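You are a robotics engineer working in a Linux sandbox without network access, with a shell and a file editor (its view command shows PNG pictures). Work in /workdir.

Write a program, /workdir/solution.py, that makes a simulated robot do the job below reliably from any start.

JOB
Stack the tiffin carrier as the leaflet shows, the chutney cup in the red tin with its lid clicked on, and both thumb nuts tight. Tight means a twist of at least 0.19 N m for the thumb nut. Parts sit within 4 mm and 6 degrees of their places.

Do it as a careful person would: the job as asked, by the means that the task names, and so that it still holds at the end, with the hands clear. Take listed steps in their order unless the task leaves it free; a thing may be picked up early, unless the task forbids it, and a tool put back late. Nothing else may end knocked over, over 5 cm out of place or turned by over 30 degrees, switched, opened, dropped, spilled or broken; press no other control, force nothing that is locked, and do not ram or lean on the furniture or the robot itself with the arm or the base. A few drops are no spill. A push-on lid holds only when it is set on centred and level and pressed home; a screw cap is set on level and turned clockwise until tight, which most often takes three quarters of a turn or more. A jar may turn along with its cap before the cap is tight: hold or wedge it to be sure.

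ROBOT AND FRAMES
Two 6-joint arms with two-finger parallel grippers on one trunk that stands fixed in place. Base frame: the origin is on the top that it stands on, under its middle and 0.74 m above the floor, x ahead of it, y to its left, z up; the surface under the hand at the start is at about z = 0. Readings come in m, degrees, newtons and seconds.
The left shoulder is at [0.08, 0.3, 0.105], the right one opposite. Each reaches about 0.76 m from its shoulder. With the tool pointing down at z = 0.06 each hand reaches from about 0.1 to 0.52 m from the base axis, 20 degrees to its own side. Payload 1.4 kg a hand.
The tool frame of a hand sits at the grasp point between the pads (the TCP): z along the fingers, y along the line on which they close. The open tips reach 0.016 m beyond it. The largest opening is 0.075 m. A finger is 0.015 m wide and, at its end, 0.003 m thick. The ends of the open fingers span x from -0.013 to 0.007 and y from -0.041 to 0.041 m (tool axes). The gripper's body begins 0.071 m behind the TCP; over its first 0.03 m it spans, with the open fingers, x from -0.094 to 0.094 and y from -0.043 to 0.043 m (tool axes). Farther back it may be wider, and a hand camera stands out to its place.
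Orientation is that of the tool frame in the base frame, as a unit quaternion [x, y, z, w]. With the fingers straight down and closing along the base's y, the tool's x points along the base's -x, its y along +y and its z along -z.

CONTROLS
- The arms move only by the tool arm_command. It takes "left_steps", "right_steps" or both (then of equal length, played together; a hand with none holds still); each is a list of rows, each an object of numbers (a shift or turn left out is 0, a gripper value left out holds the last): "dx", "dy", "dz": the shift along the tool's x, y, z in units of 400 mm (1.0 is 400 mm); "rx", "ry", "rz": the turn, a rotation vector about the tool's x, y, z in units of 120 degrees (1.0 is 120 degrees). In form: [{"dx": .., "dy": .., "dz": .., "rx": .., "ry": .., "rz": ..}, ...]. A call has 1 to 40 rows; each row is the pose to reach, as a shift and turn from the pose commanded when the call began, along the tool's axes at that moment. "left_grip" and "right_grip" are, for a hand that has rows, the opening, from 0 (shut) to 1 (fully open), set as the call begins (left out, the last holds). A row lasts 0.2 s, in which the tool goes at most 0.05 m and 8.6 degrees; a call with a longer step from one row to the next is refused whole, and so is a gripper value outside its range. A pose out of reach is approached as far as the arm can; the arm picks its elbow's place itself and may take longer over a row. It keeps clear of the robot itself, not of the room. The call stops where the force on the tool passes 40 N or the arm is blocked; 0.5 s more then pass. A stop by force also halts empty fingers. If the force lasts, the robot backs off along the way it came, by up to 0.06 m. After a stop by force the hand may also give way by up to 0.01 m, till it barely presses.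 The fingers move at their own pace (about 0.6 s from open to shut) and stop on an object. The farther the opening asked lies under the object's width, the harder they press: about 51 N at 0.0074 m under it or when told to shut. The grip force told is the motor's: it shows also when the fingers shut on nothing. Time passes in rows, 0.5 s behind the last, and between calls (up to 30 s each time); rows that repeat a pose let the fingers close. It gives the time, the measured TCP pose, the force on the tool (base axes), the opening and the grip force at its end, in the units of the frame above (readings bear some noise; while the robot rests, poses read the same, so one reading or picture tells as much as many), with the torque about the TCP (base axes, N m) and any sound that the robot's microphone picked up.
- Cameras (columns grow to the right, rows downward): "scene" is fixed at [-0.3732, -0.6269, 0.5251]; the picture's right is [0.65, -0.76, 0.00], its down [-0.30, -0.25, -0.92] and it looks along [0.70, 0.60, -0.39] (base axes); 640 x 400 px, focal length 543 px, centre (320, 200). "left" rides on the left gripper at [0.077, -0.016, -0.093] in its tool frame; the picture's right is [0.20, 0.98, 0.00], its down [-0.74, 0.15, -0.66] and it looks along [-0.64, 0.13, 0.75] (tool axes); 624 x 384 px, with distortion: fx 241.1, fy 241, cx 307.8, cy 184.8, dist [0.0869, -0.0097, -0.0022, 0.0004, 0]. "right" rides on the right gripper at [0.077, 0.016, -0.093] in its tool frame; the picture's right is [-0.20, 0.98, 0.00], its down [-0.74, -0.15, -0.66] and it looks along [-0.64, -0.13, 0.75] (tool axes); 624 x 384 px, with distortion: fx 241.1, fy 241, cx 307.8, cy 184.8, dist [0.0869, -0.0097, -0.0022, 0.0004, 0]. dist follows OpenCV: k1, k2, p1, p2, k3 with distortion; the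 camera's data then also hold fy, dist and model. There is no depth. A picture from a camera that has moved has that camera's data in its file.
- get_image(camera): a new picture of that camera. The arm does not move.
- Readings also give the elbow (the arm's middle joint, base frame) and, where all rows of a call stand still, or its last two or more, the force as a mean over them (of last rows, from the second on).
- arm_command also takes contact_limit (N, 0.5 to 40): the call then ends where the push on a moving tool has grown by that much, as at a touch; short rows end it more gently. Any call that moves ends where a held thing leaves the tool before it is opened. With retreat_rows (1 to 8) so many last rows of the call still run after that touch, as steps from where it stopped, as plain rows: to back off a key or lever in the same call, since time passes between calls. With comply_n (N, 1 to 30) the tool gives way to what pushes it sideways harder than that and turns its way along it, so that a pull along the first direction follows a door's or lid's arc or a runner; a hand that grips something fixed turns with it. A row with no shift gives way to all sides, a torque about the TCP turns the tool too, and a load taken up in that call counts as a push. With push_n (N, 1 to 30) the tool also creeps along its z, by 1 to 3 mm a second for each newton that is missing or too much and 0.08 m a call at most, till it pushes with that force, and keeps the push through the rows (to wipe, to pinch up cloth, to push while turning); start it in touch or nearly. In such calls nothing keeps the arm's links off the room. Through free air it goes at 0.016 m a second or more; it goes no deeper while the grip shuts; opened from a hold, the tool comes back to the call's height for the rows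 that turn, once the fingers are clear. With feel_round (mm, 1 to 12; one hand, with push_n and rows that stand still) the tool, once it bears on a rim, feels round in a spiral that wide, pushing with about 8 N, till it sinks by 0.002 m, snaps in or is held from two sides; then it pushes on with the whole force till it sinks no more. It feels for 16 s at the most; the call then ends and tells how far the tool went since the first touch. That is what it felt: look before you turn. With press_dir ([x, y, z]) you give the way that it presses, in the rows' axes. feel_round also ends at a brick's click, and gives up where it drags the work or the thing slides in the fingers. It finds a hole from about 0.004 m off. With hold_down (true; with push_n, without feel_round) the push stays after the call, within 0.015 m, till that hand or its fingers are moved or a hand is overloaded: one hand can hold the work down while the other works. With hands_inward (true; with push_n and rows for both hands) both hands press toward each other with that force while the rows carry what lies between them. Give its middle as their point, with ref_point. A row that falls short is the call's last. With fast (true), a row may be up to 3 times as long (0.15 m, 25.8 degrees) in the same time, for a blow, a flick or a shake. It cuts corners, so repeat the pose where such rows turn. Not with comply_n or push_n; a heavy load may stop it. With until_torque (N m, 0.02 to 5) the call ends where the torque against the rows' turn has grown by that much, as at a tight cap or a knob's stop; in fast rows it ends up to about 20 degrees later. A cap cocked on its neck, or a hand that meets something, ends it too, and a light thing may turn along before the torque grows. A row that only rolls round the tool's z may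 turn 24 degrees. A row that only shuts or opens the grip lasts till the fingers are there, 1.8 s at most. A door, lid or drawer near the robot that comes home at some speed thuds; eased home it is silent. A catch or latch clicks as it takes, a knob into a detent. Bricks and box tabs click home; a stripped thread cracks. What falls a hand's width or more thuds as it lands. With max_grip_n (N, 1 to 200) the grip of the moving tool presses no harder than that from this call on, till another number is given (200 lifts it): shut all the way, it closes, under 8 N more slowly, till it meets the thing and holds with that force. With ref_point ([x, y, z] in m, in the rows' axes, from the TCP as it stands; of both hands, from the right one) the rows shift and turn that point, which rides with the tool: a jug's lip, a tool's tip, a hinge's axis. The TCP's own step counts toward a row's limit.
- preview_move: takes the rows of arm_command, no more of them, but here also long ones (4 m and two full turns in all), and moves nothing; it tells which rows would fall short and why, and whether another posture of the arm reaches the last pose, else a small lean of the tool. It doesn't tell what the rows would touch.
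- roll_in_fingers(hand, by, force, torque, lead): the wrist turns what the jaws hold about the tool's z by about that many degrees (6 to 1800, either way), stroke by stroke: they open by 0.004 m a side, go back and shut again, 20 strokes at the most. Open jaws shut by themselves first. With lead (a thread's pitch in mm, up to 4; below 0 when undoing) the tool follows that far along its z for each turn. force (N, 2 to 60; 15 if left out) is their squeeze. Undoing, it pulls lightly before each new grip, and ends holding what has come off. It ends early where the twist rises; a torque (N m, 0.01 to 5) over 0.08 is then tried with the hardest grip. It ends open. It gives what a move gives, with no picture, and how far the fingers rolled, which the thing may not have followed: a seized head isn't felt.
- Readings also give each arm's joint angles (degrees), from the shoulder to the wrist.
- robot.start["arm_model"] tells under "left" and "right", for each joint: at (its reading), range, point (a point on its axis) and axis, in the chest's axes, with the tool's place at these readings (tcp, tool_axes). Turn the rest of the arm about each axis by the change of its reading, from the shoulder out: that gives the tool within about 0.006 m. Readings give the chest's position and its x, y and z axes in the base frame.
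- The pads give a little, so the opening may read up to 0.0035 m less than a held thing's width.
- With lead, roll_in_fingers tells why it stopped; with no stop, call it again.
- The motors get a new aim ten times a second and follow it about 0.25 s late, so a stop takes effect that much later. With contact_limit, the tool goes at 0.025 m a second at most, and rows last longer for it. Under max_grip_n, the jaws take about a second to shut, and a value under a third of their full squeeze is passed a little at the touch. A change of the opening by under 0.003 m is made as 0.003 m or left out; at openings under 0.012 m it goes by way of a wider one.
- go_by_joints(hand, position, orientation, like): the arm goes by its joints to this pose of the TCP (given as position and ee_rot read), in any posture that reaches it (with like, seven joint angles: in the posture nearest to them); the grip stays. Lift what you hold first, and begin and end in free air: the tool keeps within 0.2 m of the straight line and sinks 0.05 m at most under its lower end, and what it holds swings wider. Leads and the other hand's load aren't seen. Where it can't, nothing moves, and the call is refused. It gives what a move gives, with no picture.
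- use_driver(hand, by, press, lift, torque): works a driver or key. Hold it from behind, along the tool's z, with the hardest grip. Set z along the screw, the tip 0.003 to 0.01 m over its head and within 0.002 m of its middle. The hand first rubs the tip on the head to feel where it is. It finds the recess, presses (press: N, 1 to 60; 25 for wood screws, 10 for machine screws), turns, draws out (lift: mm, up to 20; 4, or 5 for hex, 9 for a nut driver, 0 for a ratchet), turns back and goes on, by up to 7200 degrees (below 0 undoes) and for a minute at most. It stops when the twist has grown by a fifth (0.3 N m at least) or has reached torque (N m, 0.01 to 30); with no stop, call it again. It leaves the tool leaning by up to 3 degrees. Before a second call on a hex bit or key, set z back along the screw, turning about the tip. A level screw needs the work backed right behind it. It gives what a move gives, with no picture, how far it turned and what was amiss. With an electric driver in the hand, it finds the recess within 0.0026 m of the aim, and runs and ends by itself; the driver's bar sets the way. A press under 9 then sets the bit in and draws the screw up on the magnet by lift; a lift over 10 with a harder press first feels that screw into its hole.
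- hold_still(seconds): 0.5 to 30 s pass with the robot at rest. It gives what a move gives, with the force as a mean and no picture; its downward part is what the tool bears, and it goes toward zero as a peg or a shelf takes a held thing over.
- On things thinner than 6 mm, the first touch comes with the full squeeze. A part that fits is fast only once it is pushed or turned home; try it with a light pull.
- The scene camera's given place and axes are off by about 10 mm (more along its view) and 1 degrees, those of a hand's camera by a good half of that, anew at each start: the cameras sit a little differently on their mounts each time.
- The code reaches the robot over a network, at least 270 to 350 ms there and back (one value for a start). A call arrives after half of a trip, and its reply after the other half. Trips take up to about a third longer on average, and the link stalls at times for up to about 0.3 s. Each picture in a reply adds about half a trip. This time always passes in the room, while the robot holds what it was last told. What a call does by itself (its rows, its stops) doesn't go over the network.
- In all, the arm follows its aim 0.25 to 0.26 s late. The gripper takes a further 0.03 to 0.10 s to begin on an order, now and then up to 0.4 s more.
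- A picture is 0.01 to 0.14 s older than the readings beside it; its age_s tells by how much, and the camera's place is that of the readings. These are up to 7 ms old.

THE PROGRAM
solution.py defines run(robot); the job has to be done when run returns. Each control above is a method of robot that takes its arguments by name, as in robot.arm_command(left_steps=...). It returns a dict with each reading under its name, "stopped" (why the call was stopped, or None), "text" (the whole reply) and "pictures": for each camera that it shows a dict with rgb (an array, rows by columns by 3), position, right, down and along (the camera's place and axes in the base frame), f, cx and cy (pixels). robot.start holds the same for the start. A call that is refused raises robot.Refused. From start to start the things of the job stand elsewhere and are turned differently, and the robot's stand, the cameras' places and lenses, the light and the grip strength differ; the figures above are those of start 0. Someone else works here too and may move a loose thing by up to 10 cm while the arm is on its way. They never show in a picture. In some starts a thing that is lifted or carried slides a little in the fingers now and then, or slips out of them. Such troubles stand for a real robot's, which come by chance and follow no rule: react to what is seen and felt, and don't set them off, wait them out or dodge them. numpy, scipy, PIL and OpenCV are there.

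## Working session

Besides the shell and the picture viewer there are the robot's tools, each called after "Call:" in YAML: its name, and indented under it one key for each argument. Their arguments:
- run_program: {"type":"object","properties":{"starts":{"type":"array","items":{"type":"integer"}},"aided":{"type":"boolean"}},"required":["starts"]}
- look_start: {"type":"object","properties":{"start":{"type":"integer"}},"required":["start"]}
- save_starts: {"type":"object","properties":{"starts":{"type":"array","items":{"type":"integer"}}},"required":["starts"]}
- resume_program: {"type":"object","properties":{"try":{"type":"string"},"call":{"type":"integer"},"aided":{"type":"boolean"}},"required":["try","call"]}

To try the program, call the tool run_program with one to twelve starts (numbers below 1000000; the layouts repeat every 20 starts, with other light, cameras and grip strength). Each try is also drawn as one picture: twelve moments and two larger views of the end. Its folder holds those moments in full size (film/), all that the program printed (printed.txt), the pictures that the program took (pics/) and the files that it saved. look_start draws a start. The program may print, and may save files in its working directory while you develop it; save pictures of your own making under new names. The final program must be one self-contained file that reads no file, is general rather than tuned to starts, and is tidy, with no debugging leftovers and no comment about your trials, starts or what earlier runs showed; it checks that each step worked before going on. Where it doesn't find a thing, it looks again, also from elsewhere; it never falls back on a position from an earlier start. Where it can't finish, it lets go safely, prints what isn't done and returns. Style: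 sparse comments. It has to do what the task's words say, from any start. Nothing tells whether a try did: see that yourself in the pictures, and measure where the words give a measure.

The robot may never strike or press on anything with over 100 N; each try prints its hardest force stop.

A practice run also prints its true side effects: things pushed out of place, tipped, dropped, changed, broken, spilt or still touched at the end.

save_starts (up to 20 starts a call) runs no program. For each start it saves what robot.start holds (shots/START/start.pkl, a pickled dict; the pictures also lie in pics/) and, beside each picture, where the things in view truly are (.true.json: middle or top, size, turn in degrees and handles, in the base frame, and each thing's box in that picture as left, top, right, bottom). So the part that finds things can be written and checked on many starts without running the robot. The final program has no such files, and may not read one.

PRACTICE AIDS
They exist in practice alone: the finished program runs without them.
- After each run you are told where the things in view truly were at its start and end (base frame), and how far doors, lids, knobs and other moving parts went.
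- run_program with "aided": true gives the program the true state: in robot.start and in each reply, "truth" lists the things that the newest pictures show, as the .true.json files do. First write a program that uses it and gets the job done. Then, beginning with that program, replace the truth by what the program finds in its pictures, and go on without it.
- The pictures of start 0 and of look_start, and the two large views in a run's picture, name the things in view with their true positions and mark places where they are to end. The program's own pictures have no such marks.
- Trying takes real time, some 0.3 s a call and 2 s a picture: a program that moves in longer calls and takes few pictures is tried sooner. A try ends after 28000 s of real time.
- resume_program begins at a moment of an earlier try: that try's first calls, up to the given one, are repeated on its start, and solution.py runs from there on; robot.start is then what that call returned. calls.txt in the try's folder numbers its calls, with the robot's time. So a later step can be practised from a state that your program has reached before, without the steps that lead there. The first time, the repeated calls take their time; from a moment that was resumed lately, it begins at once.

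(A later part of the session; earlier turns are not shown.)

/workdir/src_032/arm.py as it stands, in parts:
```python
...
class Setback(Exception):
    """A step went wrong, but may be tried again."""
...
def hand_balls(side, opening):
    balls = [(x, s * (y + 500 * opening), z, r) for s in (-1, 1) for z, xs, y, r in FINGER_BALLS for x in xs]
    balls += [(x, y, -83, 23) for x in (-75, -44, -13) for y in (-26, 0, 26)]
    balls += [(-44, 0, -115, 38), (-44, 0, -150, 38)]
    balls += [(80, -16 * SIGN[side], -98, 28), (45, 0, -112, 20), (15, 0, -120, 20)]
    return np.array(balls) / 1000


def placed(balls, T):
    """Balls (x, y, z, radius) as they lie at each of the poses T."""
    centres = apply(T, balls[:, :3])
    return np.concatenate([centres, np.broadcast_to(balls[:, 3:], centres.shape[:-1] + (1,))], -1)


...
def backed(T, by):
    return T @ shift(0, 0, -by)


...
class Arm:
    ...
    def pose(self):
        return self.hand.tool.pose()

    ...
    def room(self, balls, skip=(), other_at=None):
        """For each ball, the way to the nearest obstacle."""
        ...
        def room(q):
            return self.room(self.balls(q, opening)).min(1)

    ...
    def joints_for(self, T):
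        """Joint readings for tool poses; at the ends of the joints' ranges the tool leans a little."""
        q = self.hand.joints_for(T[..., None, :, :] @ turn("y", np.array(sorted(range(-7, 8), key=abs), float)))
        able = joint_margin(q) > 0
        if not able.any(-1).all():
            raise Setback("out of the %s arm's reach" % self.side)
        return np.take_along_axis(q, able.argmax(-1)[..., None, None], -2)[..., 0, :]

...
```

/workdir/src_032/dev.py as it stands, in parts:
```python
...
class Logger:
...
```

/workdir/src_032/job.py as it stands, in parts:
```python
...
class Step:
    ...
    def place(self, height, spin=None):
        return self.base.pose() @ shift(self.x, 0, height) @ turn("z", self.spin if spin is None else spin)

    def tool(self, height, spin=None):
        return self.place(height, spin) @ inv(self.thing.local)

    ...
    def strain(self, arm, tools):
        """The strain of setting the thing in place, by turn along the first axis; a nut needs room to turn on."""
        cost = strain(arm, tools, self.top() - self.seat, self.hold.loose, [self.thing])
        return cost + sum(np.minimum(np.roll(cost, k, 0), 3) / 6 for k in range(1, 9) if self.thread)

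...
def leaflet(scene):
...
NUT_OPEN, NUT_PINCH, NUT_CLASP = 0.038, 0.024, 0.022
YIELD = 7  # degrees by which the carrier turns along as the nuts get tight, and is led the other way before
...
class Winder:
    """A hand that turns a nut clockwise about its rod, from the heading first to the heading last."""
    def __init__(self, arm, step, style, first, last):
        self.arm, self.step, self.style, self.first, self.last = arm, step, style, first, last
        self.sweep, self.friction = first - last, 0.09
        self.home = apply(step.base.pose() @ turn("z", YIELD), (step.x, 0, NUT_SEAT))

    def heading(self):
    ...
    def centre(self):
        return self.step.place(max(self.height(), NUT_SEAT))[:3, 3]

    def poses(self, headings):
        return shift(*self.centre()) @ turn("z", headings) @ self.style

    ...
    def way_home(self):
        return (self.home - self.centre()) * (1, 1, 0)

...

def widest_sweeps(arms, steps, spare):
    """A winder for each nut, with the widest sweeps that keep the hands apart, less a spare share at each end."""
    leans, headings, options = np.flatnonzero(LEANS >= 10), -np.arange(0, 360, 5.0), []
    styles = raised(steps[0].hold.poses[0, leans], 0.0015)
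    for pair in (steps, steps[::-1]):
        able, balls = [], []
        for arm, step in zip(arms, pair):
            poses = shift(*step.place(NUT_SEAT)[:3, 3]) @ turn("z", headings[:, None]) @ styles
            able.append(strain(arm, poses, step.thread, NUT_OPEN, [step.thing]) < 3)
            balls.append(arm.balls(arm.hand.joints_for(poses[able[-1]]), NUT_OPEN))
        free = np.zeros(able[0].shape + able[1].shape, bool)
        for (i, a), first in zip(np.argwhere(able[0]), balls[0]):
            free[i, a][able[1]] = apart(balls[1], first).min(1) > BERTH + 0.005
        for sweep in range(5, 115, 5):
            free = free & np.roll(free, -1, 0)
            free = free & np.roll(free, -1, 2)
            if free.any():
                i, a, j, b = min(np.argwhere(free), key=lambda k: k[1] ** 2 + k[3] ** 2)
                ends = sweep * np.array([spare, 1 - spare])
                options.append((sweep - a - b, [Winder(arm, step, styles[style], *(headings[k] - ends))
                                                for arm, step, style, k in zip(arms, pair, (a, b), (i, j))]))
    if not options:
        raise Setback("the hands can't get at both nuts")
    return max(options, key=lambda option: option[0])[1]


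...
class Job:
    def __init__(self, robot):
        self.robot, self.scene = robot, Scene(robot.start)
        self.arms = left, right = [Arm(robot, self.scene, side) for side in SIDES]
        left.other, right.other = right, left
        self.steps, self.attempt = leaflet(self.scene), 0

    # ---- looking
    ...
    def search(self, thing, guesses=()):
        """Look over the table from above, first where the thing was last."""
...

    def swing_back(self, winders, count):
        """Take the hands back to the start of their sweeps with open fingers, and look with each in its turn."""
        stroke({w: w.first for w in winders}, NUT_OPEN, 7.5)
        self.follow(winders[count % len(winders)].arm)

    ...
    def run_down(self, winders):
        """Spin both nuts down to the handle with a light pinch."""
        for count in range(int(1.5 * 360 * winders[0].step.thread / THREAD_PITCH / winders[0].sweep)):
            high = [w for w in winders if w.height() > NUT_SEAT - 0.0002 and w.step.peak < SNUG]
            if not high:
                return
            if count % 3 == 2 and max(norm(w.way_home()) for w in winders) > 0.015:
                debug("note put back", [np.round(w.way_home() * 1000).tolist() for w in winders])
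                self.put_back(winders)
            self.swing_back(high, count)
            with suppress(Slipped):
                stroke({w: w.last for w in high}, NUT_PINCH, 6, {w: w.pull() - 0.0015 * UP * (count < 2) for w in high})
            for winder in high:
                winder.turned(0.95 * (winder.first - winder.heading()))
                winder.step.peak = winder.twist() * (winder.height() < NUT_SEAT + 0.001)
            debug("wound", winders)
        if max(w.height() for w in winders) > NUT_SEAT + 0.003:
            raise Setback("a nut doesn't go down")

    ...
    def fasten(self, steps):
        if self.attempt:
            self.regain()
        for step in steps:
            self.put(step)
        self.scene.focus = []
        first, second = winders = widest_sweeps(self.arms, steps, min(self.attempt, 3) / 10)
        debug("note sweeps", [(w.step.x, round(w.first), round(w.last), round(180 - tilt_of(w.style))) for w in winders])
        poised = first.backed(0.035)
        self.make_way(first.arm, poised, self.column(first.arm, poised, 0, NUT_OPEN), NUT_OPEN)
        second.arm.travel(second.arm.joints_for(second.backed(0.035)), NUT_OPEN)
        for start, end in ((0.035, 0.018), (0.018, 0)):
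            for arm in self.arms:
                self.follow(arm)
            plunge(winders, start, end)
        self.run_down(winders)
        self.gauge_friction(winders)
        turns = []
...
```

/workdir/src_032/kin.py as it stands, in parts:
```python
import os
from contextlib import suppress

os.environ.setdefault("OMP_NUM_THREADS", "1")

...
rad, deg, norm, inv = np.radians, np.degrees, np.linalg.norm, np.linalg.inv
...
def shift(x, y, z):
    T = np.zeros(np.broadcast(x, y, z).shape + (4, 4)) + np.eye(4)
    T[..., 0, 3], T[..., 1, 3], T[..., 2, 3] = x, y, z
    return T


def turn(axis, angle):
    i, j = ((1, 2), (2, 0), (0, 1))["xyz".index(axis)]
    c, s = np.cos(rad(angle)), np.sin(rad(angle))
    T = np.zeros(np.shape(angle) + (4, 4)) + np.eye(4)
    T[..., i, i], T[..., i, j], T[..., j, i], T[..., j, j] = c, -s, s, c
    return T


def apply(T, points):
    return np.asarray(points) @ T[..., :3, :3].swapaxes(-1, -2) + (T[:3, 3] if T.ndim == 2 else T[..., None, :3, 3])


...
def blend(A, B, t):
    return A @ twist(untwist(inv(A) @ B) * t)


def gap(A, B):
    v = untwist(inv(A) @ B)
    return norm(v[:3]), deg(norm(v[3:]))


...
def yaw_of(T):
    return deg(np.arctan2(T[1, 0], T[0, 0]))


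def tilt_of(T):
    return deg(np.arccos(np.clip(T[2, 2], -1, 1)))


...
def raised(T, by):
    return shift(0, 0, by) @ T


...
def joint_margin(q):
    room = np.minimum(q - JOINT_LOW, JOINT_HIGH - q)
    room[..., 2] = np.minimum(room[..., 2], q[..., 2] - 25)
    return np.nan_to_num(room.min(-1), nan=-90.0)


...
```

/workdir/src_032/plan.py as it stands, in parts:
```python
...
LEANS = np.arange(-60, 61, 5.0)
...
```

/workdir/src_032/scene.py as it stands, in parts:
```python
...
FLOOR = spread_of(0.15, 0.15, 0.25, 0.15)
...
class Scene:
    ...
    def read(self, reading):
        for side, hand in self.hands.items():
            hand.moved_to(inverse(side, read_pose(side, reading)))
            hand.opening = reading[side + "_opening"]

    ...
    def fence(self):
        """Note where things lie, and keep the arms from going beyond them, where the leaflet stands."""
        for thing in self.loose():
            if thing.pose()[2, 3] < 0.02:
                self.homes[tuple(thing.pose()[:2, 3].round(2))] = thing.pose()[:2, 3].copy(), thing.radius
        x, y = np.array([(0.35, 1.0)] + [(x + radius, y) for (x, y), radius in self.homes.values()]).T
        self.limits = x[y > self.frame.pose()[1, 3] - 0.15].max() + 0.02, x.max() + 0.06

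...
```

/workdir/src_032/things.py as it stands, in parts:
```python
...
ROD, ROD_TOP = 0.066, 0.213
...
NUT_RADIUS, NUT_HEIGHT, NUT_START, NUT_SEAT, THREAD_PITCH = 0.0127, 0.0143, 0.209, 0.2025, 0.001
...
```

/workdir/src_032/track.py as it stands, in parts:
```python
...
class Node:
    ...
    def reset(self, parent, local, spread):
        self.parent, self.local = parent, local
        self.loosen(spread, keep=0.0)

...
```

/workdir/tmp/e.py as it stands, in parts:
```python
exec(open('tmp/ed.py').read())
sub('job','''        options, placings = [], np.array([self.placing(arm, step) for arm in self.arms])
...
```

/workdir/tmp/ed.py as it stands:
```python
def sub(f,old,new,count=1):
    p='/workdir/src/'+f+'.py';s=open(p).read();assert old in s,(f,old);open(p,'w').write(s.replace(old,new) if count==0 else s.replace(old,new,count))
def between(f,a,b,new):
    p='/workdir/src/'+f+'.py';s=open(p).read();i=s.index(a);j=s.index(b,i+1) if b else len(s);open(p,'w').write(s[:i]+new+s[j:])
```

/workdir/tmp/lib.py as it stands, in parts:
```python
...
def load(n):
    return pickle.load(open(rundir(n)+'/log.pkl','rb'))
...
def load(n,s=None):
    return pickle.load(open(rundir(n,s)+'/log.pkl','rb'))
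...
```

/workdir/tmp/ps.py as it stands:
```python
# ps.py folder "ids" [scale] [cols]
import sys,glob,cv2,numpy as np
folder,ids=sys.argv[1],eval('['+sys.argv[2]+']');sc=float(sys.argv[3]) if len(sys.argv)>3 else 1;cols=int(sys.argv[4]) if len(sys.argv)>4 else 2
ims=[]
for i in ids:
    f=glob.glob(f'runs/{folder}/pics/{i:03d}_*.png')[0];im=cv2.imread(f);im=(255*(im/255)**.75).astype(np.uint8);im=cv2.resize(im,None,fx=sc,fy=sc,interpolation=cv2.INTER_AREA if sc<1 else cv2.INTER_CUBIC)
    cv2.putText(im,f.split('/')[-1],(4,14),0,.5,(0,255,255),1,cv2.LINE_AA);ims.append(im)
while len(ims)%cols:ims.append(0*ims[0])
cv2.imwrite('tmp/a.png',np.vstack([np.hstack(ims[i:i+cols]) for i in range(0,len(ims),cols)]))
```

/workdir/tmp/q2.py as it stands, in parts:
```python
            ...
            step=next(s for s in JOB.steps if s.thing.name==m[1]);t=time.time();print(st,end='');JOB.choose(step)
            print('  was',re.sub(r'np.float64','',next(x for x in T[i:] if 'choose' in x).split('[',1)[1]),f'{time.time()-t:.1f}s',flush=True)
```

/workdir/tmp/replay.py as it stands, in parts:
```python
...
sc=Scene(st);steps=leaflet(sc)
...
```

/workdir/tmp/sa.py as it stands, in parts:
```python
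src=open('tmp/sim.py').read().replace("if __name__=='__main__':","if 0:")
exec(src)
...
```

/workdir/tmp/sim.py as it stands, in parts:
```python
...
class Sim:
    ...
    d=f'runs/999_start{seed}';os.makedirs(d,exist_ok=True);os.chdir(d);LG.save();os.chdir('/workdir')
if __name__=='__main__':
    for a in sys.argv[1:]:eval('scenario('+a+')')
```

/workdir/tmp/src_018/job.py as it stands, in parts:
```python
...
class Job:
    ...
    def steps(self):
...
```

```bash
cd /workdir; export OMP_NUM_THREADS=1; cat >> tmp/replay.py <<'E'
    if len(sys.argv)>7:
        h=sc.hands[side];P=h.tool.pose();n=min(sc.nuts,key=lambda n:norm((n.pose()-P)[:2,3]));c=n.pose()[:3,3].copy();c[2]=.2085
        print('      q',np.round(h.linkage.q),'margin',np.round(joint_margin(h.linkage.q)),'nut in tool',np.round(apply(inv(P),c)*1000,1),'lean',round(180-tilt_of(P)),'y-axis',np.round(P[:3,1],2),'tcp',np.round(P[:3,3]*1000),'room',np.round(1000*sc.room(placed(hand_balls(side,.038),P),sc.nuts).min(),1))
E
timeout 560 python tmp/replay.py 032_start1034 594 690 .423 -.084 159 1 | sed 's/np.float64//g'; python tmp/ps.py 032_start1034 "624,628,632,633,635,639" 1 3
```

```text
594_right.png 2 3 [422. -84.] 162 [(208.5), (209.0)]
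      q [31. 21. 57. 62. 21. 20.] margin 26.0 nut in tool [21.7 -0.5 35.1] lean 42 y-axis [-0.02  1.   -0.01] tcp [ 477. -103.  249.] room 27.9
595_left.png 2 4 [423. -85.] 160 [(208.5), (208.2)]
      q [-28.   6. 114. -28.  31.   2.] margin 57.0 nut in tool [ 18.  -34.6  89.9] lean 86 y-axis [0.86 0.51 0.04] tcp [468. -13. 234.] room 44.6
596_right.png 2 3 [423. -84.] 161 [(208.5), (208.2)]
      q [31. 21. 57. 62. 21. 20.] margin 26.0 nut in tool [21.1 -1.3 33.8] lean 42 y-axis [-0.    1.   -0.01] tcp [ 478. -104.  248.] room 26.4
599_right.png 2 4 [422. -83.] 160 [(208.5), (208.3)]
      q [ 23. -20. 107.  41.  -7.  96.] margin 22.0 nut in tool [ 32.3 -52.7  54.9] lean 49 y-axis [0.68 0.08 0.72] tcp [ 371. -107.  276.] room 44.4
600_right.png 2 5 [422. -83.] 160 [(208.5), (208.3)]
      q [ 23. -20. 107.  41.  -7.  96.] margin 22.0 nut in tool [ 32.2 -53.   55.4] lean 49 y-axis [0.69 0.08 0.72] tcp [ 371. -107.  276.] room 44.9
605_left.png 2 5 [421. -87.] 160 [(208.5), (208.5)]
      q [-41.  -3.  98.  26.  23.  13.] margin 62.0 nut in tool [ 3.4 -8.1 52.1] lean 59 y-axis [0.93 0.38 0.01] tcp [350. -21. 238.] room 24.1
606_right.png 2 5 [419. -86.] 160 [(208.0), (208.2)]
      q [ 18.  12.  70.  55. -23. -32.] margin 33.0 nut in tool [10.1  0.4 49.9] lean 45 y-axis [-0.78  0.62 -0.01] tcp [ 465. -129.  251.] room 19.9
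608_left.png 2 5 [418. -88.] 160 [(207.9), (208.3)]
      q [-43.  -0.  98.  23.  22.  12.] margin 65.0 nut in tool [ 4.7 -8.4 36.3] lean 60 y-axis [0.93 0.38 0.01] tcp [355. -35. 231.] room 16.6
609_right.png 2 4 [417. -87.] 159 [(207.8), (208.3)]
      q [ 19.  13.  72.  52. -22. -31.] margin 36.0 nut in tool [10.1  0.6 27.9] lean 44 y-axis [-0.79  0.62 -0.  ] tcp [ 474. -120.  236.] room 14.2
612_left.png 2 5 [420. -88.] 160 [(207.9), (208.4)]
      q [-55.   3.  97.  21. -16. -11.] margin 67.0 nut in tool [ 8.7 -7.6 13.6] lean 60 y-axis [0.58 0.81 0.01] tcp [358. -54. 223.] room 7.4
615_right.png 2 5 [422. -89.] 161 [(207.9), (208.4)]
      q [ 16.  35.  39.  83. -41. -68.] margin 5.0 nut in tool [10.8 -3.3  9.4] lean 44 y-axis [-1.    0.09  0.01] tcp [ 483. -108.  223.] room 8.1
618_left.png 2 5 [423. -91.] 162 [(207.8), (208.4)]
      q [-55.   3.  98.  20. -16. -11.] margin 68.0 nut in tool [  5.1 -10.5  15.2] lean 60 y-axis [0.58 0.82 0.01] tcp [359. -55. 221.] room 4.5
621_right.png 2 5 [424. -94.] 161 [(207.8), (208.4)]
      q [ 16.  36.  37.  82. -40. -68.] margin 6.0 nut in tool [14.6  1.7  7.8] lean 44 y-axis [-1.    0.09 -0.02] tcp [ 491. -109.  224.] room 9.0
624_left.png 2 4 [429. -98.] 158 [(207.9), (208.3)]
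      q [-56.   4.  96.  20. -17. -11.] margin 68.0 nut in tool [ 5.6 -3.7 17.2] lean 60 y-axis [0.57 0.82 0.01] tcp [362. -62. 222.] room 7.5
628_left.png 2 5 [ 427. -102.] 160 [(207.8), (208.3)]
      q [-43.   5.  95.  22.  21.  12.] margin 66.0 nut in tool [ 6.5 -9.9 22. ] lean 60 y-axis [0.92 0.39 0.01] tcp [370. -59. 225.] room 7.4
632_left.png 2 2 [429. -95.] 157 [(207.8), (208.2)]
      q [-45.   4.  96.  21.  19.  10.] margin 67.0 nut in tool [ 8.8  7.3 16.7] lean 60 y-axis [0.91 0.41 0.01] tcp [359. -62. 224.] room 8.0
633_right.png 2 3 [428. -90.] 162 [(207.8), (208.2)]
      q [ 21.  15.  72.  48. -19. -29.] margin 40.0 nut in tool [10.8 -6.7 11.2] lean 44 y-axis [-0.77  0.64 -0.02] tcp [ 486. -104.  224.] room 3.8
635_right.png 8 4 [442. -94.] 175 [(207.7), (208.2)]
      q [ 15.  41.  30.  81. -43. -68.] margin 5.0 nut in tool [10.9  6.3  6.4] lean 47 y-axis [-0.99  0.09 -0.05] tcp [515. -96. 221.] room 5.7
636_right.png 2 5 [444. -95.] 172 [(207.7), (208.1)]
      q [ 15.  41.  30.  81. -43. -68.] margin 5.0 nut in tool [17.5  6.6  5.2] lean 47 y-axis [-0.99  0.09 -0.07] tcp [518. -94. 225.] room 9.7
639_left.png 8 4 [ 467. -106.] 185 [(207.8), (208.1)]
      q [-55.   9.  91.  21. -17. -11.] margin 66.0 nut in tool [ -7.3 -12.8  41.3] lean 60 y-axis [0.56 0.83 0.  ] tcp [378. -77. 223.] room 12.8
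640_left.png 2 4 [ 469. -107.] 187 [(207.7), (208.1)]
      q [-55.   9.  91.  21. -17. -11.] margin 66.0 nut in tool [ -9.2 -13.8  44.2] lean 60 y-axis [0.56 0.83 0.  ] tcp [378. -77. 223.] room 14.5
645_left.png 2 5 [ 473. -106.] 186 [(207.8), (208.0)]
      q [ -17.   38.   46.   76.   56. -112.] margin 6.0 nut in tool [-11.2 -70.  123.7] lean 57 y-axis [-0.99  0.09 -0.06] tcp [474.   7. 280.] room 80.7
647_right.png 2 4 [ 465. -108.] 185 [(207.7), (208.1)]
      q [  32.  -14.  114.   16.   13. -114.] margin 4.0 nut in tool [-86.9  48.5 -10.5] lean 61 y-axis [-0.3  -0.53 -0.79] tcp [ 465. -153.  274.] room 38.4
648_left.png 2 5 [ 468. -107.] 184 [(207.7), (208.1)]
      q [ -17.   38.   45.   76.   56. -112.] margin 6.0 nut in tool [ -9.6 -67.  125.2] lean 57 y-axis [-0.99  0.09 -0.06] tcp [473.   7. 280.] room 81.9
649_left.png 2 5 [ 468. -107.] 185 [(207.6), (208.0)]
      q [ -17.   38.   45.   76.   56. -112.] margin 6.0 nut in tool [ -9.7 -66.9 125.1] lean 57 y-axis [-0.99  0.09 -0.06] tcp [473.   7. 280.] room 82.0
657_left.png 2 5 [ 469. -105.] 186 [(207.6), (208.0)]
      q [-53.  19.  65.  45.  -9. -10.] margin 40.0 nut in tool [ 8.5 -0.6 52.9] lean 51 y-axis [0.64 0.77 0.  ] tcp [378. -87. 249.] room 33.0
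658_right.png 2 3 [ 470. -102.] 184 [(207.6), (207.9)]
      q [ 14.  23.  58.  56. -33. -40.] margin 32.0 nut in tool [ 8.7  1.7 50.3] lean 50 y-axis [-0.86  0.51 -0.01] tcp [ 521. -124.  248.] room 12.9
660_left.png 2 5 [ 472. -102.] 186 [(207.6), (207.9)]
      q [-53.  22.  64.  44.  -9. -10.] margin 39.0 nut in tool [10.1  3.8 38.7] lean 51 y-axis [ 0.64  0.77 -0.  ] tcp [388. -96. 241.] room 24.5
661_right.png 2 3 [ 470. -101.] 184 [(207.6), (207.8)]
      q [ 15.  23.  60.  52. -32. -39.] margin 35.0 nut in tool [ 5.4  0.2 35.6] lean 50 y-axis [-0.86  0.51 -0.02] tcp [ 525. -115.  236.] room 7.7
664_left.png 2 4 [ 470. -103.] 186 [(207.6), (207.8)]
      q [-55.  27.  59.  47. -19. -19.] margin 34.0 nut in tool [ 8.8 -2.2 18.7] lean 50 y-axis [0.47 0.88 0.  ] tcp [ 399. -102.  227.] room 12.0
667_right.png 2 4 [ 470. -107.] 187 [(207.6), (207.8)]
      q [ 15.  34.  44.  65. -39. -51.] margin 19.0 nut in tool [ 9.1 -2.  14.8] lean 49 y-axis [-0.95  0.32 -0.01] tcp [ 533. -102.  225.] room 6.5
670_left.png 2 5 [ 469. -106.] 188 [(207.6), (207.8)]
      q [-55.  29.  55.  48. -20. -19.] margin 30.0 nut in tool [ 9.9  1.1 15.8] lean 50 y-axis [0.48 0.88 0.01] tcp [ 399. -111.  226.] room 10.9
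673_right.png 2 4 [ 469. -107.] 187 [(207.5), (207.8)]
      q [ 15.  34.  45.  64. -39. -51.] margin 20.0 nut in tool [10.8  0.9 13.1] lean 50 y-axis [-0.95  0.32 -0.02] tcp [ 535. -100.  225.] room 8.8
676_left.png 2 5 [ 468. -107.] 189 [(207.6), (207.7)]
      q [-56.  30.  55.  48. -20. -19.] margin 30.0 nut in tool [ 9.8  0.1 16.8] lean 50 y-axis [0.48 0.88 0.01] tcp [ 399. -112.  227.] room 11.3
679_right.png 2 4 [ 468. -107.] 187 [(207.5), (207.7)]
      q [ 15.  33.  47.  64. -39. -51.] margin 22.0 nut in tool [ 9.3 -2.4 13.7] lean 49 y-axis [-0.95  0.32 -0.01] tcp [ 531. -101.  224.] room 5.9
682_left.png 2 5 [ 468. -107.] 189 [(207.5), (207.7)]
      q [-55.  29.  55.  48. -20. -19.] margin 30.0 nut in tool [ 9.  -0.8 17. ] lean 50 y-axis [0.48 0.88 0.  ] tcp [ 398. -111.  226.] room 11.0
685_right.png 2 4 [ 468. -105.] 187 [(207.4), (207.7)]
      q [ 15.  34.  46.  64. -39. -51.] margin 21.0 nut in tool [ 7.9 -0.9 15. ] lean 49 y-axis [-0.95  0.31 -0.01] tcp [ 532. -102.  224.] room 7.5
688_left.png 2 5 [ 468. -106.] 189 [(207.4), (207.7)]
      q [-55.  29.  56.  47. -20. -19.] margin 31.0 nut in tool [ 7.9 -1.1 17.4] lean 51 y-axis [0.48 0.88 0.01] tcp [ 398. -110.  226.] room 10.3
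```

View /workdir/tmp/a.png

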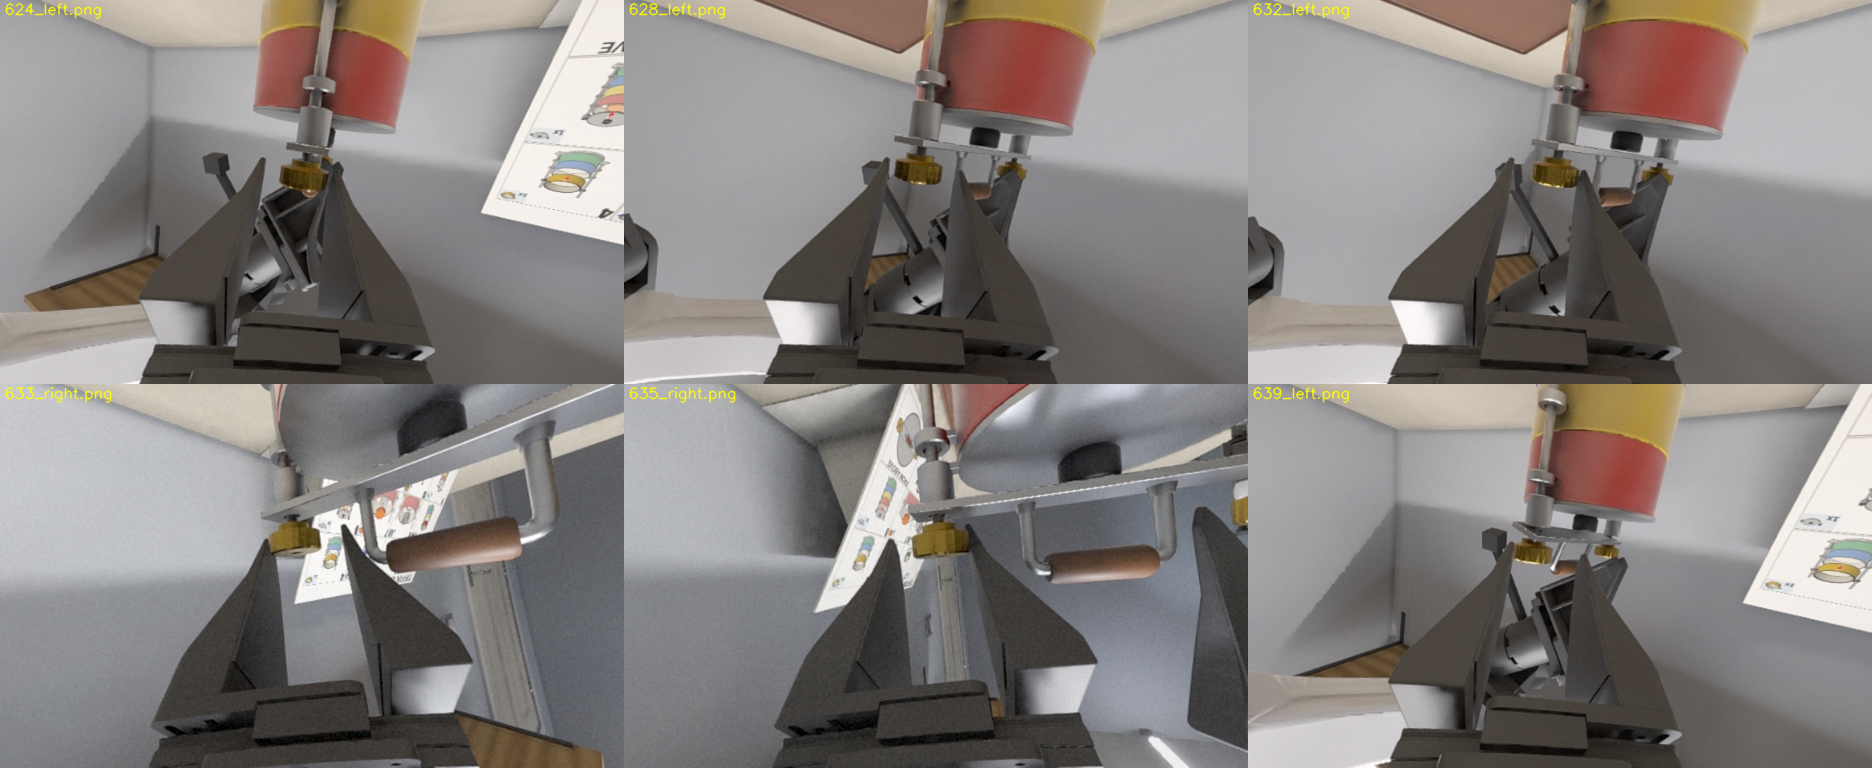

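```bash
cd /workdir; sed -n 104,173p src/kin.py; python - <<'E'
import pickle
st=pickle.load(open('shots/14/start.pkl','rb'))
print([j['range'] for j in st['arm_model']['right']['joints']] if 'joints' in st['arm_model']['right'] else st['arm_model']['right'])
E
grep -h "play" runs/0[23]*/trace.txt | python -c "
import sys,re
import numpy as np
R=[]
for l in sys.stdin:
    m=re.search(r'play (.) \[(.*?)\] err \[(.*?)\]',l)
    if m:R.append(np.r_[np.array(m[2].split(),float),np.array(m[3].split(),float)])
R=np.array(R);print(len(R))
for a in range(78,90):
    s=R[R[:,3]==a]
    if len(s):print('q4',a,len(s),np.round(np.percentile(s[:,9],[1,10,50,90,99]),2))
for a in range(22,44,2):
    s=R[(R[:,2]>=a)&(R[:,2]<a+2)]
    if len(s):print('q3',a,len(s),np.round(np.percentile(s[:,8],[1,10,50,90,99]),2),np.round(np.percentile(s[:,9],[1,50,99]),2))
"
```

```text
# ---------------------------------------------------------------- arm kinematics

UPPER_ARM, FOREARM, WRIST = 0.264, (-0.06, 0.0, 0.245), 0.074
WRIST_TO_TCP = np.array([0.044, 0.0, 0.166])
JOINT_LOW = np.array([-148.0, -88.0, 2.0, -88.0, -88.0, -118.0])
JOINT_HIGH = np.array([148.0, 118.0, 175.0, 88.0, 88.0, 118.0])


def arm_root(side):
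    return np.array([0.06, 0.3 * SIGN[side], 0.105])


def links(side, q):
    shoulder = shift(*arm_root(side)) @ turn("z", q[..., 0]) @ shift(0.02, 0, 0) @ turn("y", q[..., 1])
    elbow = shoulder @ shift(0, 0, UPPER_ARM) @ turn("y", q[..., 2])
    pitch = elbow @ shift(*FOREARM) @ turn("y", q[..., 3])
    wrist = pitch @ shift(0, 0, WRIST) @ turn("x", q[..., 4])
    return shoulder, elbow, pitch, wrist, wrist @ turn("z", q[..., 5]) @ shift(*WRIST_TO_TCP)


def forward(side, q):
    return links(side, q)[-1]


def inverse(side, T):
    """Joint angles of one tool pose or of a stack of them; NaN where out of reach."""
    R = T[..., :3, :3]
    w = T[..., :3, 3] - R @ WRIST_TO_TCP - arm_root(side)
    q0 = np.arctan2(w[..., 1], w[..., 0])
    c, s = np.cos(q0)[..., None], np.sin(q0)[..., None]
    out, across, up = c * R[..., 0, :] + s * R[..., 1, :], c * R[..., 1, :] - s * R[..., 0, :], R[..., 2, :]
    q4 = -np.arcsin(np.clip(across[..., 2], -1, 1))
    q5 = np.arctan2(across[..., 0], across[..., 1])
    pitch = np.arctan2(out[..., 2], up[..., 2]) % (2 * np.pi)
    x = np.hypot(w[..., 0], w[..., 1]) - 0.02 - WRIST * np.sin(pitch)
    z = w[..., 2] - WRIST * np.cos(pitch)
    fore = norm(FOREARM)
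    cosine = (x * x + z * z - UPPER_ARM ** 2 - fore ** 2) / (2 * UPPER_ARM * fore)
    bend = np.arccos(np.where(np.abs(cosine) <= 1, cosine, np.nan))
    q1 = np.arctan2(x, z) - np.arctan2(fore * np.sin(bend), UPPER_ARM + fore * np.cos(bend))
    q2 = bend - np.arctan2(FOREARM[0], FOREARM[2])
    return deg(np.stack([q0, q1, q2, pitch - q1 - q2, q4, q5], -1))


def joint_rates(side, q):
    """The twist of the tool, in its own frame, for a radian of each joint."""
    back = inv(forward(side, q))
    return np.array([untwist(back @ T) for T in forward(side, q + deg(1e-5) * np.eye(6))]).T / 1e-5


def burden(side, q):
    """The torque of the arm's own weight on each joint."""
    chain, torque = links(side, q), np.zeros(q.shape)
    masses = zip(chain, ((0, 0, 0.13), (-0.03, 0, 0.12), (0, 0, 0.05), (0, 0, 0.06)), (15, 10, 4.4, 8.8))
    for i, (link, middle, weight) in enumerate(masses):
        for j in range(i + 1):
            arm, axis = link @ (*middle, 1) - chain[j][..., 3], chain[j][..., int(j < 3)]
            torque[..., j + 1] += weight * (arm[..., 0] * axis[..., 1] - arm[..., 1] * axis[..., 0])
    return torque


def joint_margin(q):
    room = np.minimum(q - JOINT_LOW, JOINT_HIGH - q)
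    room[..., 2] = np.minimum(room[..., 2], q[..., 2] - 25)
    return np.nan_to_num(room.min(-1), nan=-90.0)


def read_pose(side, reading):
    return pose(Rotation.from_quat(reading[side + "_ee_rot"]).as_matrix(), reading[side + "_position"])

{'at': [0.57, 25.97, 0.0, 73.55, 81.38, 89.17, -0.57], 'range': [[-148.0, 173.0], [-88.0, 118.0], [0.0, 0.0], [2.0, 175.0], [-88.0, 88.0], [2.0, 178.0], [-118.0, 118.0]], 'point': [[0.06, -0.3, -0.0409], [0.08, -0.2998, 0.0], [0.08, -0.2998, 0.0], [0.1956, -0.2986, 0.2374], [0.4471, -0.2962, 0.2561], [0.4855, -0.2958, 0.1814], [0.4454, -0.2957, 0.1468]], 'axis': [[0.0, 0.0, 1.0], [-0.0099, 1.0, 0.0], [0.0, 0.0, 0.0], [-0.0099, 1.0, 0.0], [-0.0099, 1.0, 0.0], [-0.9998, -0.0099, 0.0156], [-0.0158, 0.0143, -0.9998]], 'slides': [False, False, False, False, False, False, False], 'tcp': [0.3994, -0.2947, 0.0165], 'tool_axes': [[-0.9997, -0.0199, 0.0155], [-0.0197, 0.9997, 0.0146], [-0.0158, 0.0143, -0.9998]]}
4455
q4 78 31 [-1.19 -0.51  0.01  0.61  2.58]
q4 79 16 [-0.6  -0.5  -0.09  0.21  0.29]
q4 80 74 [-0.97 -0.6  -0.1   0.29  1.83]
q4 81 16 [-1.16 -0.69  0.13  0.64  1.48]
q4 82 621 [-1.23 -0.49 -0.06  0.33  1.18]
q4 83 22 [-1.73 -0.38  0.02  0.3   0.62]
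q4 84 11 [-1.1  -0.13  0.13  0.54  1.13]
q4 85 3 [-0.19 -0.17 -0.07  0.07  0.11]
q4 86 1 [-2.89 -2.89 -2.89 -2.89 -2.89]
q4 87 1 [-0.32 -0.32 -0.32 -0.32 -0.32]
q4 88 1 [-0.26 -0.26 -0.26 -0.26 -0.26]
q3 24 1 [1.07 1.07 1.07 1.07 1.07] [-0.58 -0.58 -0.58]
q3 30 8 [-1.67 -1.17 -0.12  2.37  3.13] [-1.4   0.17  1.45]
q3 32 6 [-1.59 -1.11 -0.09  1.27  1.66] [-1.12 -0.4   0.73]
q3 34 5 [-0.89 -0.66  0.51  1.84  2.58] [-2.84 -0.6   0.45]
q3 36 8 [-1.78 -0.79  0.2   1.55  1.75] [-0.89 -0.1   1.01]
q3 38 16 [-1.86 -1.62 -0.01  0.68  0.9 ] [-0.96  0.01  1.98]
q3 40 18 [-0.45 -0.27  0.59  0.88  1.63] [-1.15 -0.35  0.39]
q3 42 18 [-0.67 -0.37  0.63  1.41  2.2 ] [-1.22 -0.36  0.46]
```

```bash
cd /workdir; export OMP_NUM_THREADS=1; cat > tmp/sw.py <<'E'
src=open('tmp/sim.py').read().replace("if __name__=='__main__':","if 0:")
exec(src)
def debug(*a):pass
def plan(l,d=(0,0,0)):
    S=Sim(l,0);job=Job(Logger(S));sc=job.scene
    for t,m in zip(S.sc.things,sc.things):m.reset(None,t.pose(),FLOOR);m.known=True
    sc.fence();sc.frame.local=shift(d[0],d[1],0)@sc.frame.local@turn('z',d[2])
    for st in job.steps:st.thing.reset(st.base,shift(st.x,0,st.seat),FLOOR)
    W=widest_sweeps(job.arms,job.steps[-2:],0);out=[]
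    for w in W:
        q=w.arm.joints_for(w.poses(np.linspace(w.first,w.last,20)))
        out.append(f"{w.arm.side[0]} lean {180-tilt_of(w.style):.0f} q3min {q[:,2].min():.0f} marg {joint_margin(q).min():.0f} maxrate {np.abs(np.diff(q,axis=0)).max()/(w.sweep/19):.1f}")
    print(l,np.round(sc.frame.pose()[:2,3],2),round(yaw_of(sc.frame.pose())),'sweep',round(W[0].sweep),out,flush=True)
if __name__=='__main__':
    for l in eval(sys.argv[1]):plan(l)
E
(timeout 550 python tmp/sw.py "range(0,10)" > tmp/sw1.txt 2>&1 &); timeout 550 python tmp/sw.py "range(10,20)" > tmp/sw2.txt 2>&1; sleep 8; cat tmp/sw1.txt tmp/sw2.txt
```

```text
0 [0.4 0. ] 180 sweep 55 ['l lean 50 q3min 40 marg 7 maxrate 2.1', 'r lean 60 q3min 102 marg 50 maxrate 1.3']
1 [ 0.4 -0.1] 178 sweep 45 ['l lean 50 q3min 69 marg 37 maxrate 1.1', 'r lean 50 q3min 33 marg 6 maxrate 2.7']
2 [0.4 0. ] -110 sweep 100 ['l lean 45 q3min 55 marg 7 maxrate 1.3', 'r lean 60 q3min 64 marg 7 maxrate 2.2']
3 [ 0.4 -0.1] -85 sweep 100 ['l lean 55 q3min 61 marg 13 maxrate 1.8', 'r lean 35 q3min 75 marg 4 maxrate 1.2']
4 [ 0.3 -0.1] 79 sweep 105 ['l lean 60 q3min 77 marg 8 maxrate 2.0', 'r lean 30 q3min 89 marg 3 maxrate 1.2']
5 [ 0.3 -0. ] -11 sweep 75 ['l lean 60 q3min 107 marg 42 maxrate 1.4', 'r lean 45 q3min 64 marg 5 maxrate 1.4']
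6 [0.3 0. ] 101 sweep 105 ['l lean 60 q3min 90 marg 11 maxrate 2.0', 'r lean 35 q3min 69 marg 6 maxrate 1.2']
7 [ 0.3 -0.1] 149 sweep 75 ['l lean 55 q3min 75 marg 35 maxrate 1.3', 'r lean 40 q3min 73 marg 5 maxrate 1.3']
8 [ 0.4 -0.1] -11 sweep 60 ['l lean 50 q3min 76 marg 40 maxrate 1.1', 'r lean 50 q3min 48 marg 5 maxrate 1.8']
9 [0.3 0. ] -5 sweep 70 ['l lean 55 q3min 103 marg 31 maxrate 1.5', 'r lean 40 q3min 47 marg 4 maxrate 1.3']
10 [ 0.4 -0. ] 92 sweep 100 ['l lean 60 q3min 59 marg 6 maxrate 2.3', 'r lean 35 q3min 60 marg 6 maxrate 1.2']
11 [ 0.3 -0.1] -83 sweep 105 ['l lean 55 q3min 73 marg 12 maxrate 1.7', 'r lean 35 q3min 89 marg 3 maxrate 1.3']
12 [ 0.3 -0.1] -31 sweep 80 ['l lean 55 q3min 77 marg 25 maxrate 1.5', 'r lean 40 q3min 70 marg 5 maxrate 1.3']
13 [0.3 0. ] 111 sweep 100 ['l lean 50 q3min 76 marg 4 maxrate 1.6', 'r lean 35 q3min 54 marg 3 maxrate 1.2']
14 [ 0.4 -0.1] 159 sweep 65 ['l lean 55 q3min 79 marg 47 maxrate 1.1', 'r lean 50 q3min 42 marg 5 maxrate 2.0']
15 [ 0.4 -0.1] -81 sweep 100 ['l lean 55 q3min 62 marg 11 maxrate 1.8', 'r lean 35 q3min 71 marg 6 maxrate 1.2']
16 [ 0.4 -0.2] -147 sweep 65 ['l lean 60 q3min 32 marg 7 maxrate 2.1', 'r lean 50 q3min 88 marg 3 maxrate 1.6']
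17 [ 0.2 -0.2] 176 sweep 55 ['l lean 60 q3min 43 marg 18 maxrate 2.0', 'r lean 45 q3min 111 marg 7 maxrate 1.7']
18 [ 0.3 -0.1] 3 sweep 65 ['l lean 50 q3min 41 marg 16 maxrate 1.7', 'r lean 50 q3min 109 marg 16 maxrate 1.6']
19 [ 0.3 -0.1] 175 sweep 60 ['l lean 55 q3min 36 marg 11 maxrate 2.6', 'r lean 50 q3min 108 marg 21 maxrate 1.5']
```

```bash
cd /workdir; export OMP_NUM_THREADS=1; head -20 src/kin.py; python - <<'E'
exec(open('tmp/ed.py').read())
between('job','def widest_sweeps(','''        free = np.zeros(able[0].shape''','''def widest_sweeps(arms, steps, spare):
    """A winder for each nut, with wide sweeps that keep the hands apart and the elbows bent, less a spare share."""
    leans, headings, options = np.flatnonzero(LEANS >= 10), -np.arange(0, 360, 5.0), []
    styles = raised(steps[0].hold.poses[0, leans], 0.0015)
    for pair, elbow in product((steps, steps[::-1]), (28, 48)):
        able, balls = [], []
        for arm, step in zip(arms, pair):
            poses = shift(*step.place(NUT_SEAT)[:3, 3]) @ turn("z", headings[:, None]) @ styles
            q = arm.hand.joints_for(poses)
            able.append((strain(arm, poses, step.thread, NUT_OPEN, [step.thing]) < 3) & (q[..., 2] > elbow))
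            balls.append(arm.balls(q[able[-1]], NUT_OPEN))
''')
sub('job','''                options.append((sweep - a - b, [Winder(arm, step, styles[style], *(headings[k] - ends))
                                                for arm, step, style, k in zip(arms, pair, (a, b), (i, j))]))
''','''                winders = [Winder(arm, step, styles[style], *(headings[k] - ends))
                           for arm, step, style, k in zip(arms, pair, (a, b), (i, j))]
                options.append((sweep - a - b + elbow, winders))
''')
sub('kin','from contextlib import suppress\n','from contextlib import suppress\nfrom itertools import product\n')
E
(timeout 550 python tmp/sw.py "[0,1,8,9,13]" > tmp/sw1.txt 2>&1 &); timeout 550 python tmp/sw.py "[14,16,17,18,19,2]" > tmp/sw2.txt 2>&1; sleep 3; cat tmp/sw1.txt tmp/sw2.txt
```

```text
import os
from contextlib import suppress

os.environ.setdefault("OMP_NUM_THREADS", "1")

import cv2
import numpy as np
from scipy import ndimage, sparse, spatial
from scipy.spatial.transform import Rotation

cv2.setNumThreads(1)

SIDES = ("left", "right")
SIGN = {"left": 1.0, "right": -1.0}
UP = np.array([0.0, 0.0, 1.0])
rad, deg, norm, inv = np.radians, np.degrees, np.linalg.norm, np.linalg.inv


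# ---------------------------------------------------------------- poses

0 [0.4 0. ] 180 sweep 50 ['l lean 50 q3min 50 marg 16 maxrate 1.6', 'r lean 55 q3min 98 marg 53 maxrate 1.2']
1 [ 0.4 -0.1] 178 sweep 40 ['l lean 50 q3min 69 marg 37 maxrate 1.1', 'r lean 50 q3min 45 marg 16 maxrate 1.7']
8 [ 0.4 -0.1] -11 sweep 60 ['l lean 50 q3min 76 marg 40 maxrate 1.1', 'r lean 50 q3min 48 marg 5 maxrate 1.8']
9 [0.3 0. ] -5 sweep 70 ['l lean 55 q3min 103 marg 31 maxrate 1.5', 'r lean 40 q3min 47 marg 4 maxrate 1.3']
13 [0.3 0. ] 111 sweep 100 ['l lean 50 q3min 76 marg 4 maxrate 1.6', 'r lean 35 q3min 54 marg 3 maxrate 1.2']
14 [ 0.4 -0.1] 159 sweep 60 ['l lean 50 q3min 68 marg 35 maxrate 1.1', 'r lean 50 q3min 51 marg 15 maxrate 1.6']
16 [ 0.4 -0.2] -147 sweep 55 ['l lean 60 q3min 47 marg 22 maxrate 1.1', 'r lean 45 q3min 88 marg 8 maxrate 1.4']
17 [ 0.2 -0.2] 176 sweep 50 ['l lean 60 q3min 52 marg 27 maxrate 1.4', 'r lean 45 q3min 112 marg 10 maxrate 1.7']
18 [ 0.3 -0.1] 3 sweep 60 ['l lean 50 q3min 49 marg 24 maxrate 1.3', 'r lean 50 q3min 111 marg 21 maxrate 1.5']
19 [ 0.3 -0.1] 175 sweep 55 ['l lean 50 q3min 73 marg 31 maxrate 1.2', 'r lean 35 q3min 73 marg 5 maxrate 1.2']
2 [0.4 0. ] -110 sweep 100 ['l lean 45 q3min 55 marg 7 maxrate 1.3', 'r lean 60 q3min 64 marg 7 maxrate 2.2']
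```

```bash
cd /workdir; export OMP_NUM_THREADS=1; python - <<'E'
exec(open('tmp/ed.py').read())
sub('job','''        self.sweep, self.friction = first - last, 0.09
        self.home = apply(step.base.pose() @ turn("z", YIELD), (step.x, 0, NUT_SEAT))
''','''        self.sweep, self.friction, self.home = first - last, 0.09, self.centre()
''')
sub('job','''        self.steps, self.attempt = leaflet(self.scene), 0
''','''        self.steps, self.attempt, self.stand = leaflet(self.scene), 0, None
''')
sub('job','''    def swing_back(self, winders, count):''','''    def set_course(self, winders):
        """Have the hands lead the carrier toward where it stood when the turning began, but only a short way."""
        now = self.scene.frame.pose()
        if self.stand is None:
            self.stand = now @ turn("z", YIELD)
        far, angle = gap(now, self.stand)
        home = blend(now, self.stand, 0.012 / max(far + rad(angle) * ROD, 0.012))
        for winder in winders:
            winder.home = apply(home, (winder.step.x, 0, NUT_SEAT))

    def swing_back(self, winders, count):''')
sub('job','''            self.swing_back(high, count)
''','''            self.swing_back(high, count)
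            if max(norm(w.way_home()) for w in winders) > 0.028:
                raise Setback("the carrier is being dragged along")
''')
sub('job','''        poised = first.backed(0.035)
''','''        self.set_course(winders)
        poised = first.backed(0.035)
''')
E
grep -n "def blend" -A4 src/kin.py; grep -n "def gap" -A5 src/kin.py
(timeout 570 python tmp/sim.py "14,8,11,[creep(.004,-.002,14)],1" > tmp/s1.txt 2>&1 &); timeout 570 python tmp/sim.py "1,8,11,[],2" > tmp/s2.txt 2>&1; sleep 30; cat tmp/s1.txt tmp/s2.txt
```

```text
67:def blend(A, B, t):
68-    return A @ twist(untwist(inv(A) @ B) * t)
69-
70-
71-def gap(A, B):
71:def gap(A, B):
72-    v = untwist(inv(A) @ B)
73-    return norm(v[:3]), deg(norm(v[3:]))
74-
75-
76-def wrap(angle, period=360.0):
L1 8-11 sim 798s cpu 129s bump -6 nuts [np.float64(0.41), np.float64(0.3)] placed [1, 1]
```

```bash
cd /workdir; export OMP_NUM_THREADS=1; sleep 15; cat tmp/s1.txt; pgrep -f sim.py
```

```text
13741
13744
```

```bash
cd /workdir; export OMP_NUM_THREADS=1; timeout 400 python tmp/sim.py "16,8,11,[creep(.012,-.006,4)],3"; cat tmp/s1.txt; pgrep -f sim.py; grep -E "wound|setback|put back|sweeps" runs/999_start1/trace.txt | cut -c1-230 | awk 'NR<25 || NR%8==0' | sed 's/F\[[^|]*g [0-9]*//g'
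```

```text
Setback: the carrier is being dragged along.
Setback: the carrier is being dragged along.
L14 8-11 sim 1045s cpu 188s bump -5 nuts [np.float64(0.33), np.float64(0.36)] placed [1, 1] 
     setback the carrier is being dragged along 
     refound tiffin lid [458. -101.2 173. 159.1 0.2] [463, -104, 173, 0, 159, 0] 
     setback the carrier is being dragged along 
     refound tiffin lid [478. -111.9 172.6 160. 0.1] [479, -112, 173, 0, 159, 0]
  74  174.4 note sweeps [(0.066, -30, -90, 50), (-0.066, -280, -340, 50)]
  85  203.6 wound l h 208.8 [361, -60, 209, 0, -53, 0]  | frame [422.6 -83.7   0.1 158.8   0.1] [423, -84, 0, 0, 159,
  88  211.8 wound l h 208.6 [361, -60, 209, 0, -53, 0]  | frame [422.5 -83.5   0.1 159.    0.1] [423, -84, 0, 0, 159,
  91  220.0 wound l h 208.4 [361, -60, 209, 0, -53, 0]  | frame [422.6 -83.6   0.1 158.9   0.1] [423, -84, 0, 0, 159,
  94  228.2 wound l h 208.3 [365, -62, 208, 0, -53, 0]  | frame [426.2 -85.3   0.1 159.2   0.1] [427, -86, 0, 0, 159,
  97  236.6 wound l h 208.1 [373, -66, 208, 0, -53, 0]  | frame [433.3 -88.9   0.1 158.9   0.1] [435, -90, 0, 0, 159,
  97  236.6 note put back [[-13.0, -2.0, -0.0], [-8.0, 13.0, -0.0]]
 104  247.4 wound l h 208.1 [389, -74, 208, 0, -53, 0]  | frame [450.4 -97.7   0.1 159.    0.1] [451, -98, 0, 0, 159, 
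 106  252.0 setback the carrier is being dragged along
 114  270.6 note sweeps [(0.066, -46, -90, 55), (-0.066, -290, -334, 55)]
 127  305.8 setback the carrier is being dragged along
 136  326.2 note sweeps [(0.066, -39, -66, 50), (-0.066, -304, -331, 50)]
 151  366.8 wound l h 208.0 [417, -88, 208, 0, -53, 0]  | frame [ 477.9 -111.7   -0.1  158.8    0.2] [479, -112, 0, 0
 154  373.0 wound l h 207.9 [417, -88, 208, 0, -53, 0]  | frame [ 478.5 -111.8   -0.1  158.9    0.2] [479, -112, 0, 0
 157  379.2 wound l h 207.8 [417, -88, 208, 0, -53, 0]  | frame [ 477.9 -111.7   -0.1  158.9    0.2] [479, -112, 0, 0
 160  385.4 wound l h 207.8 [417, -88, 208, 0, -53, 0]  | frame [ 478.6 -111.8   -0.1  159.     0.2] [479, -112, 0, 0
 163  391.6 wound l h 207.7 [417, -88, 208, 0, -53, 0]  | frame [ 478.  -111.7   -0.1  158.9    0.2] [479, -112, 0, 0
 166  397.8 wound l h 207.6 [417, -88, 208, 0, -53, 0]  | frame [ 478.6 -111.8   -0.1  158.9    0.2] [479, -112, 0, 0
 169  404.0 wound l h 207.5 [417, -88, 208, 0, -53, 0]  | frame [ 477.9 -111.7   -0.1  158.9    0.2] [479, -112, 0, 0
 172  410.2 wound l h 207.5 [417, -88, 208, 0, -53, 0]  | frame [ 478.6 -111.8   -0.1  159.     0.2] [479, -112, 0, 0
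 175  416.4 wound l h 207.4 [417, -88, 208, 0, -53, 0]  | frame [ 478.  -111.7   -0.1  158.9    0.2] [479, -112, 0, 0
 178  422.6 wound l h 207.3 [417, -88, 207, 0, -53, 0]  | frame [ 478.6 -111.8   -0.1  159.     0.2] [479, -112, 0, 0
 181  428.8 wound l h 207.2 [417, -88, 207, 0, -53, 0]  | frame [ 478.1 -111.7   -0.1  158.9    0.2] [479, -112, 0, 0
 184  435.0 wound l h 207.2 [417, -88, 207, 0, -53, 0]  | frame [ 478.5 -111.8   -0.1  158.9    0.2] [479, -112, 0, 0
 208  484.6 wound l h 206.5 [417, -88, 207, 0, -53, 0]  | frame [ 478.5 -111.8   -0.1  158.9    0.2] [479, -112, 0, 0
 232  534.2 wound l h 205.9 [417, -88, 206, 0, -53, 0]  | frame [ 478.5 -111.8   -0.1  158.9    0.2] [479, -112, 0, 0
 256  583.8 wound l h 205.3 [417, -88, 206, 0, -53, 0]  | frame [ 478.5 -111.8   -0.1  158.9    0.2] [479, -112, 0, 0
 280  633.4 wound l h 204.7 [417, -88, 205, 0, -53, 0]  | frame [ 478.5 -111.8   -0.1  158.9    0.2] [479, -112, 0, 0
 304  683.0 wound l h 204.1 [417, -88, 204, 0, -53, 0]  | frame [ 478.5 -111.8   -0.1  158.9    0.2] [479, -112, 0, 0
 328  732.6 wound l h 203.5 [417, -88, 204, 0, -53, 0]  | frame [ 478.5 -111.8   -0.1  158.9    0.2] [479, -112, 0, 0
 352  782.2 wound l h 202.9 [417, -88, 203, 0, -53, 0]  | frame [ 478.5 -111.8   -0.1  158.9    0.2] [479, -112, 0, 0
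 376  831.8 wound l h 202.3 [417, -88, 203, 0, -53, 0]  | frame [ 478.3 -111.8   -0.1  158.9    0.2] [479, -112, 0, 0
```

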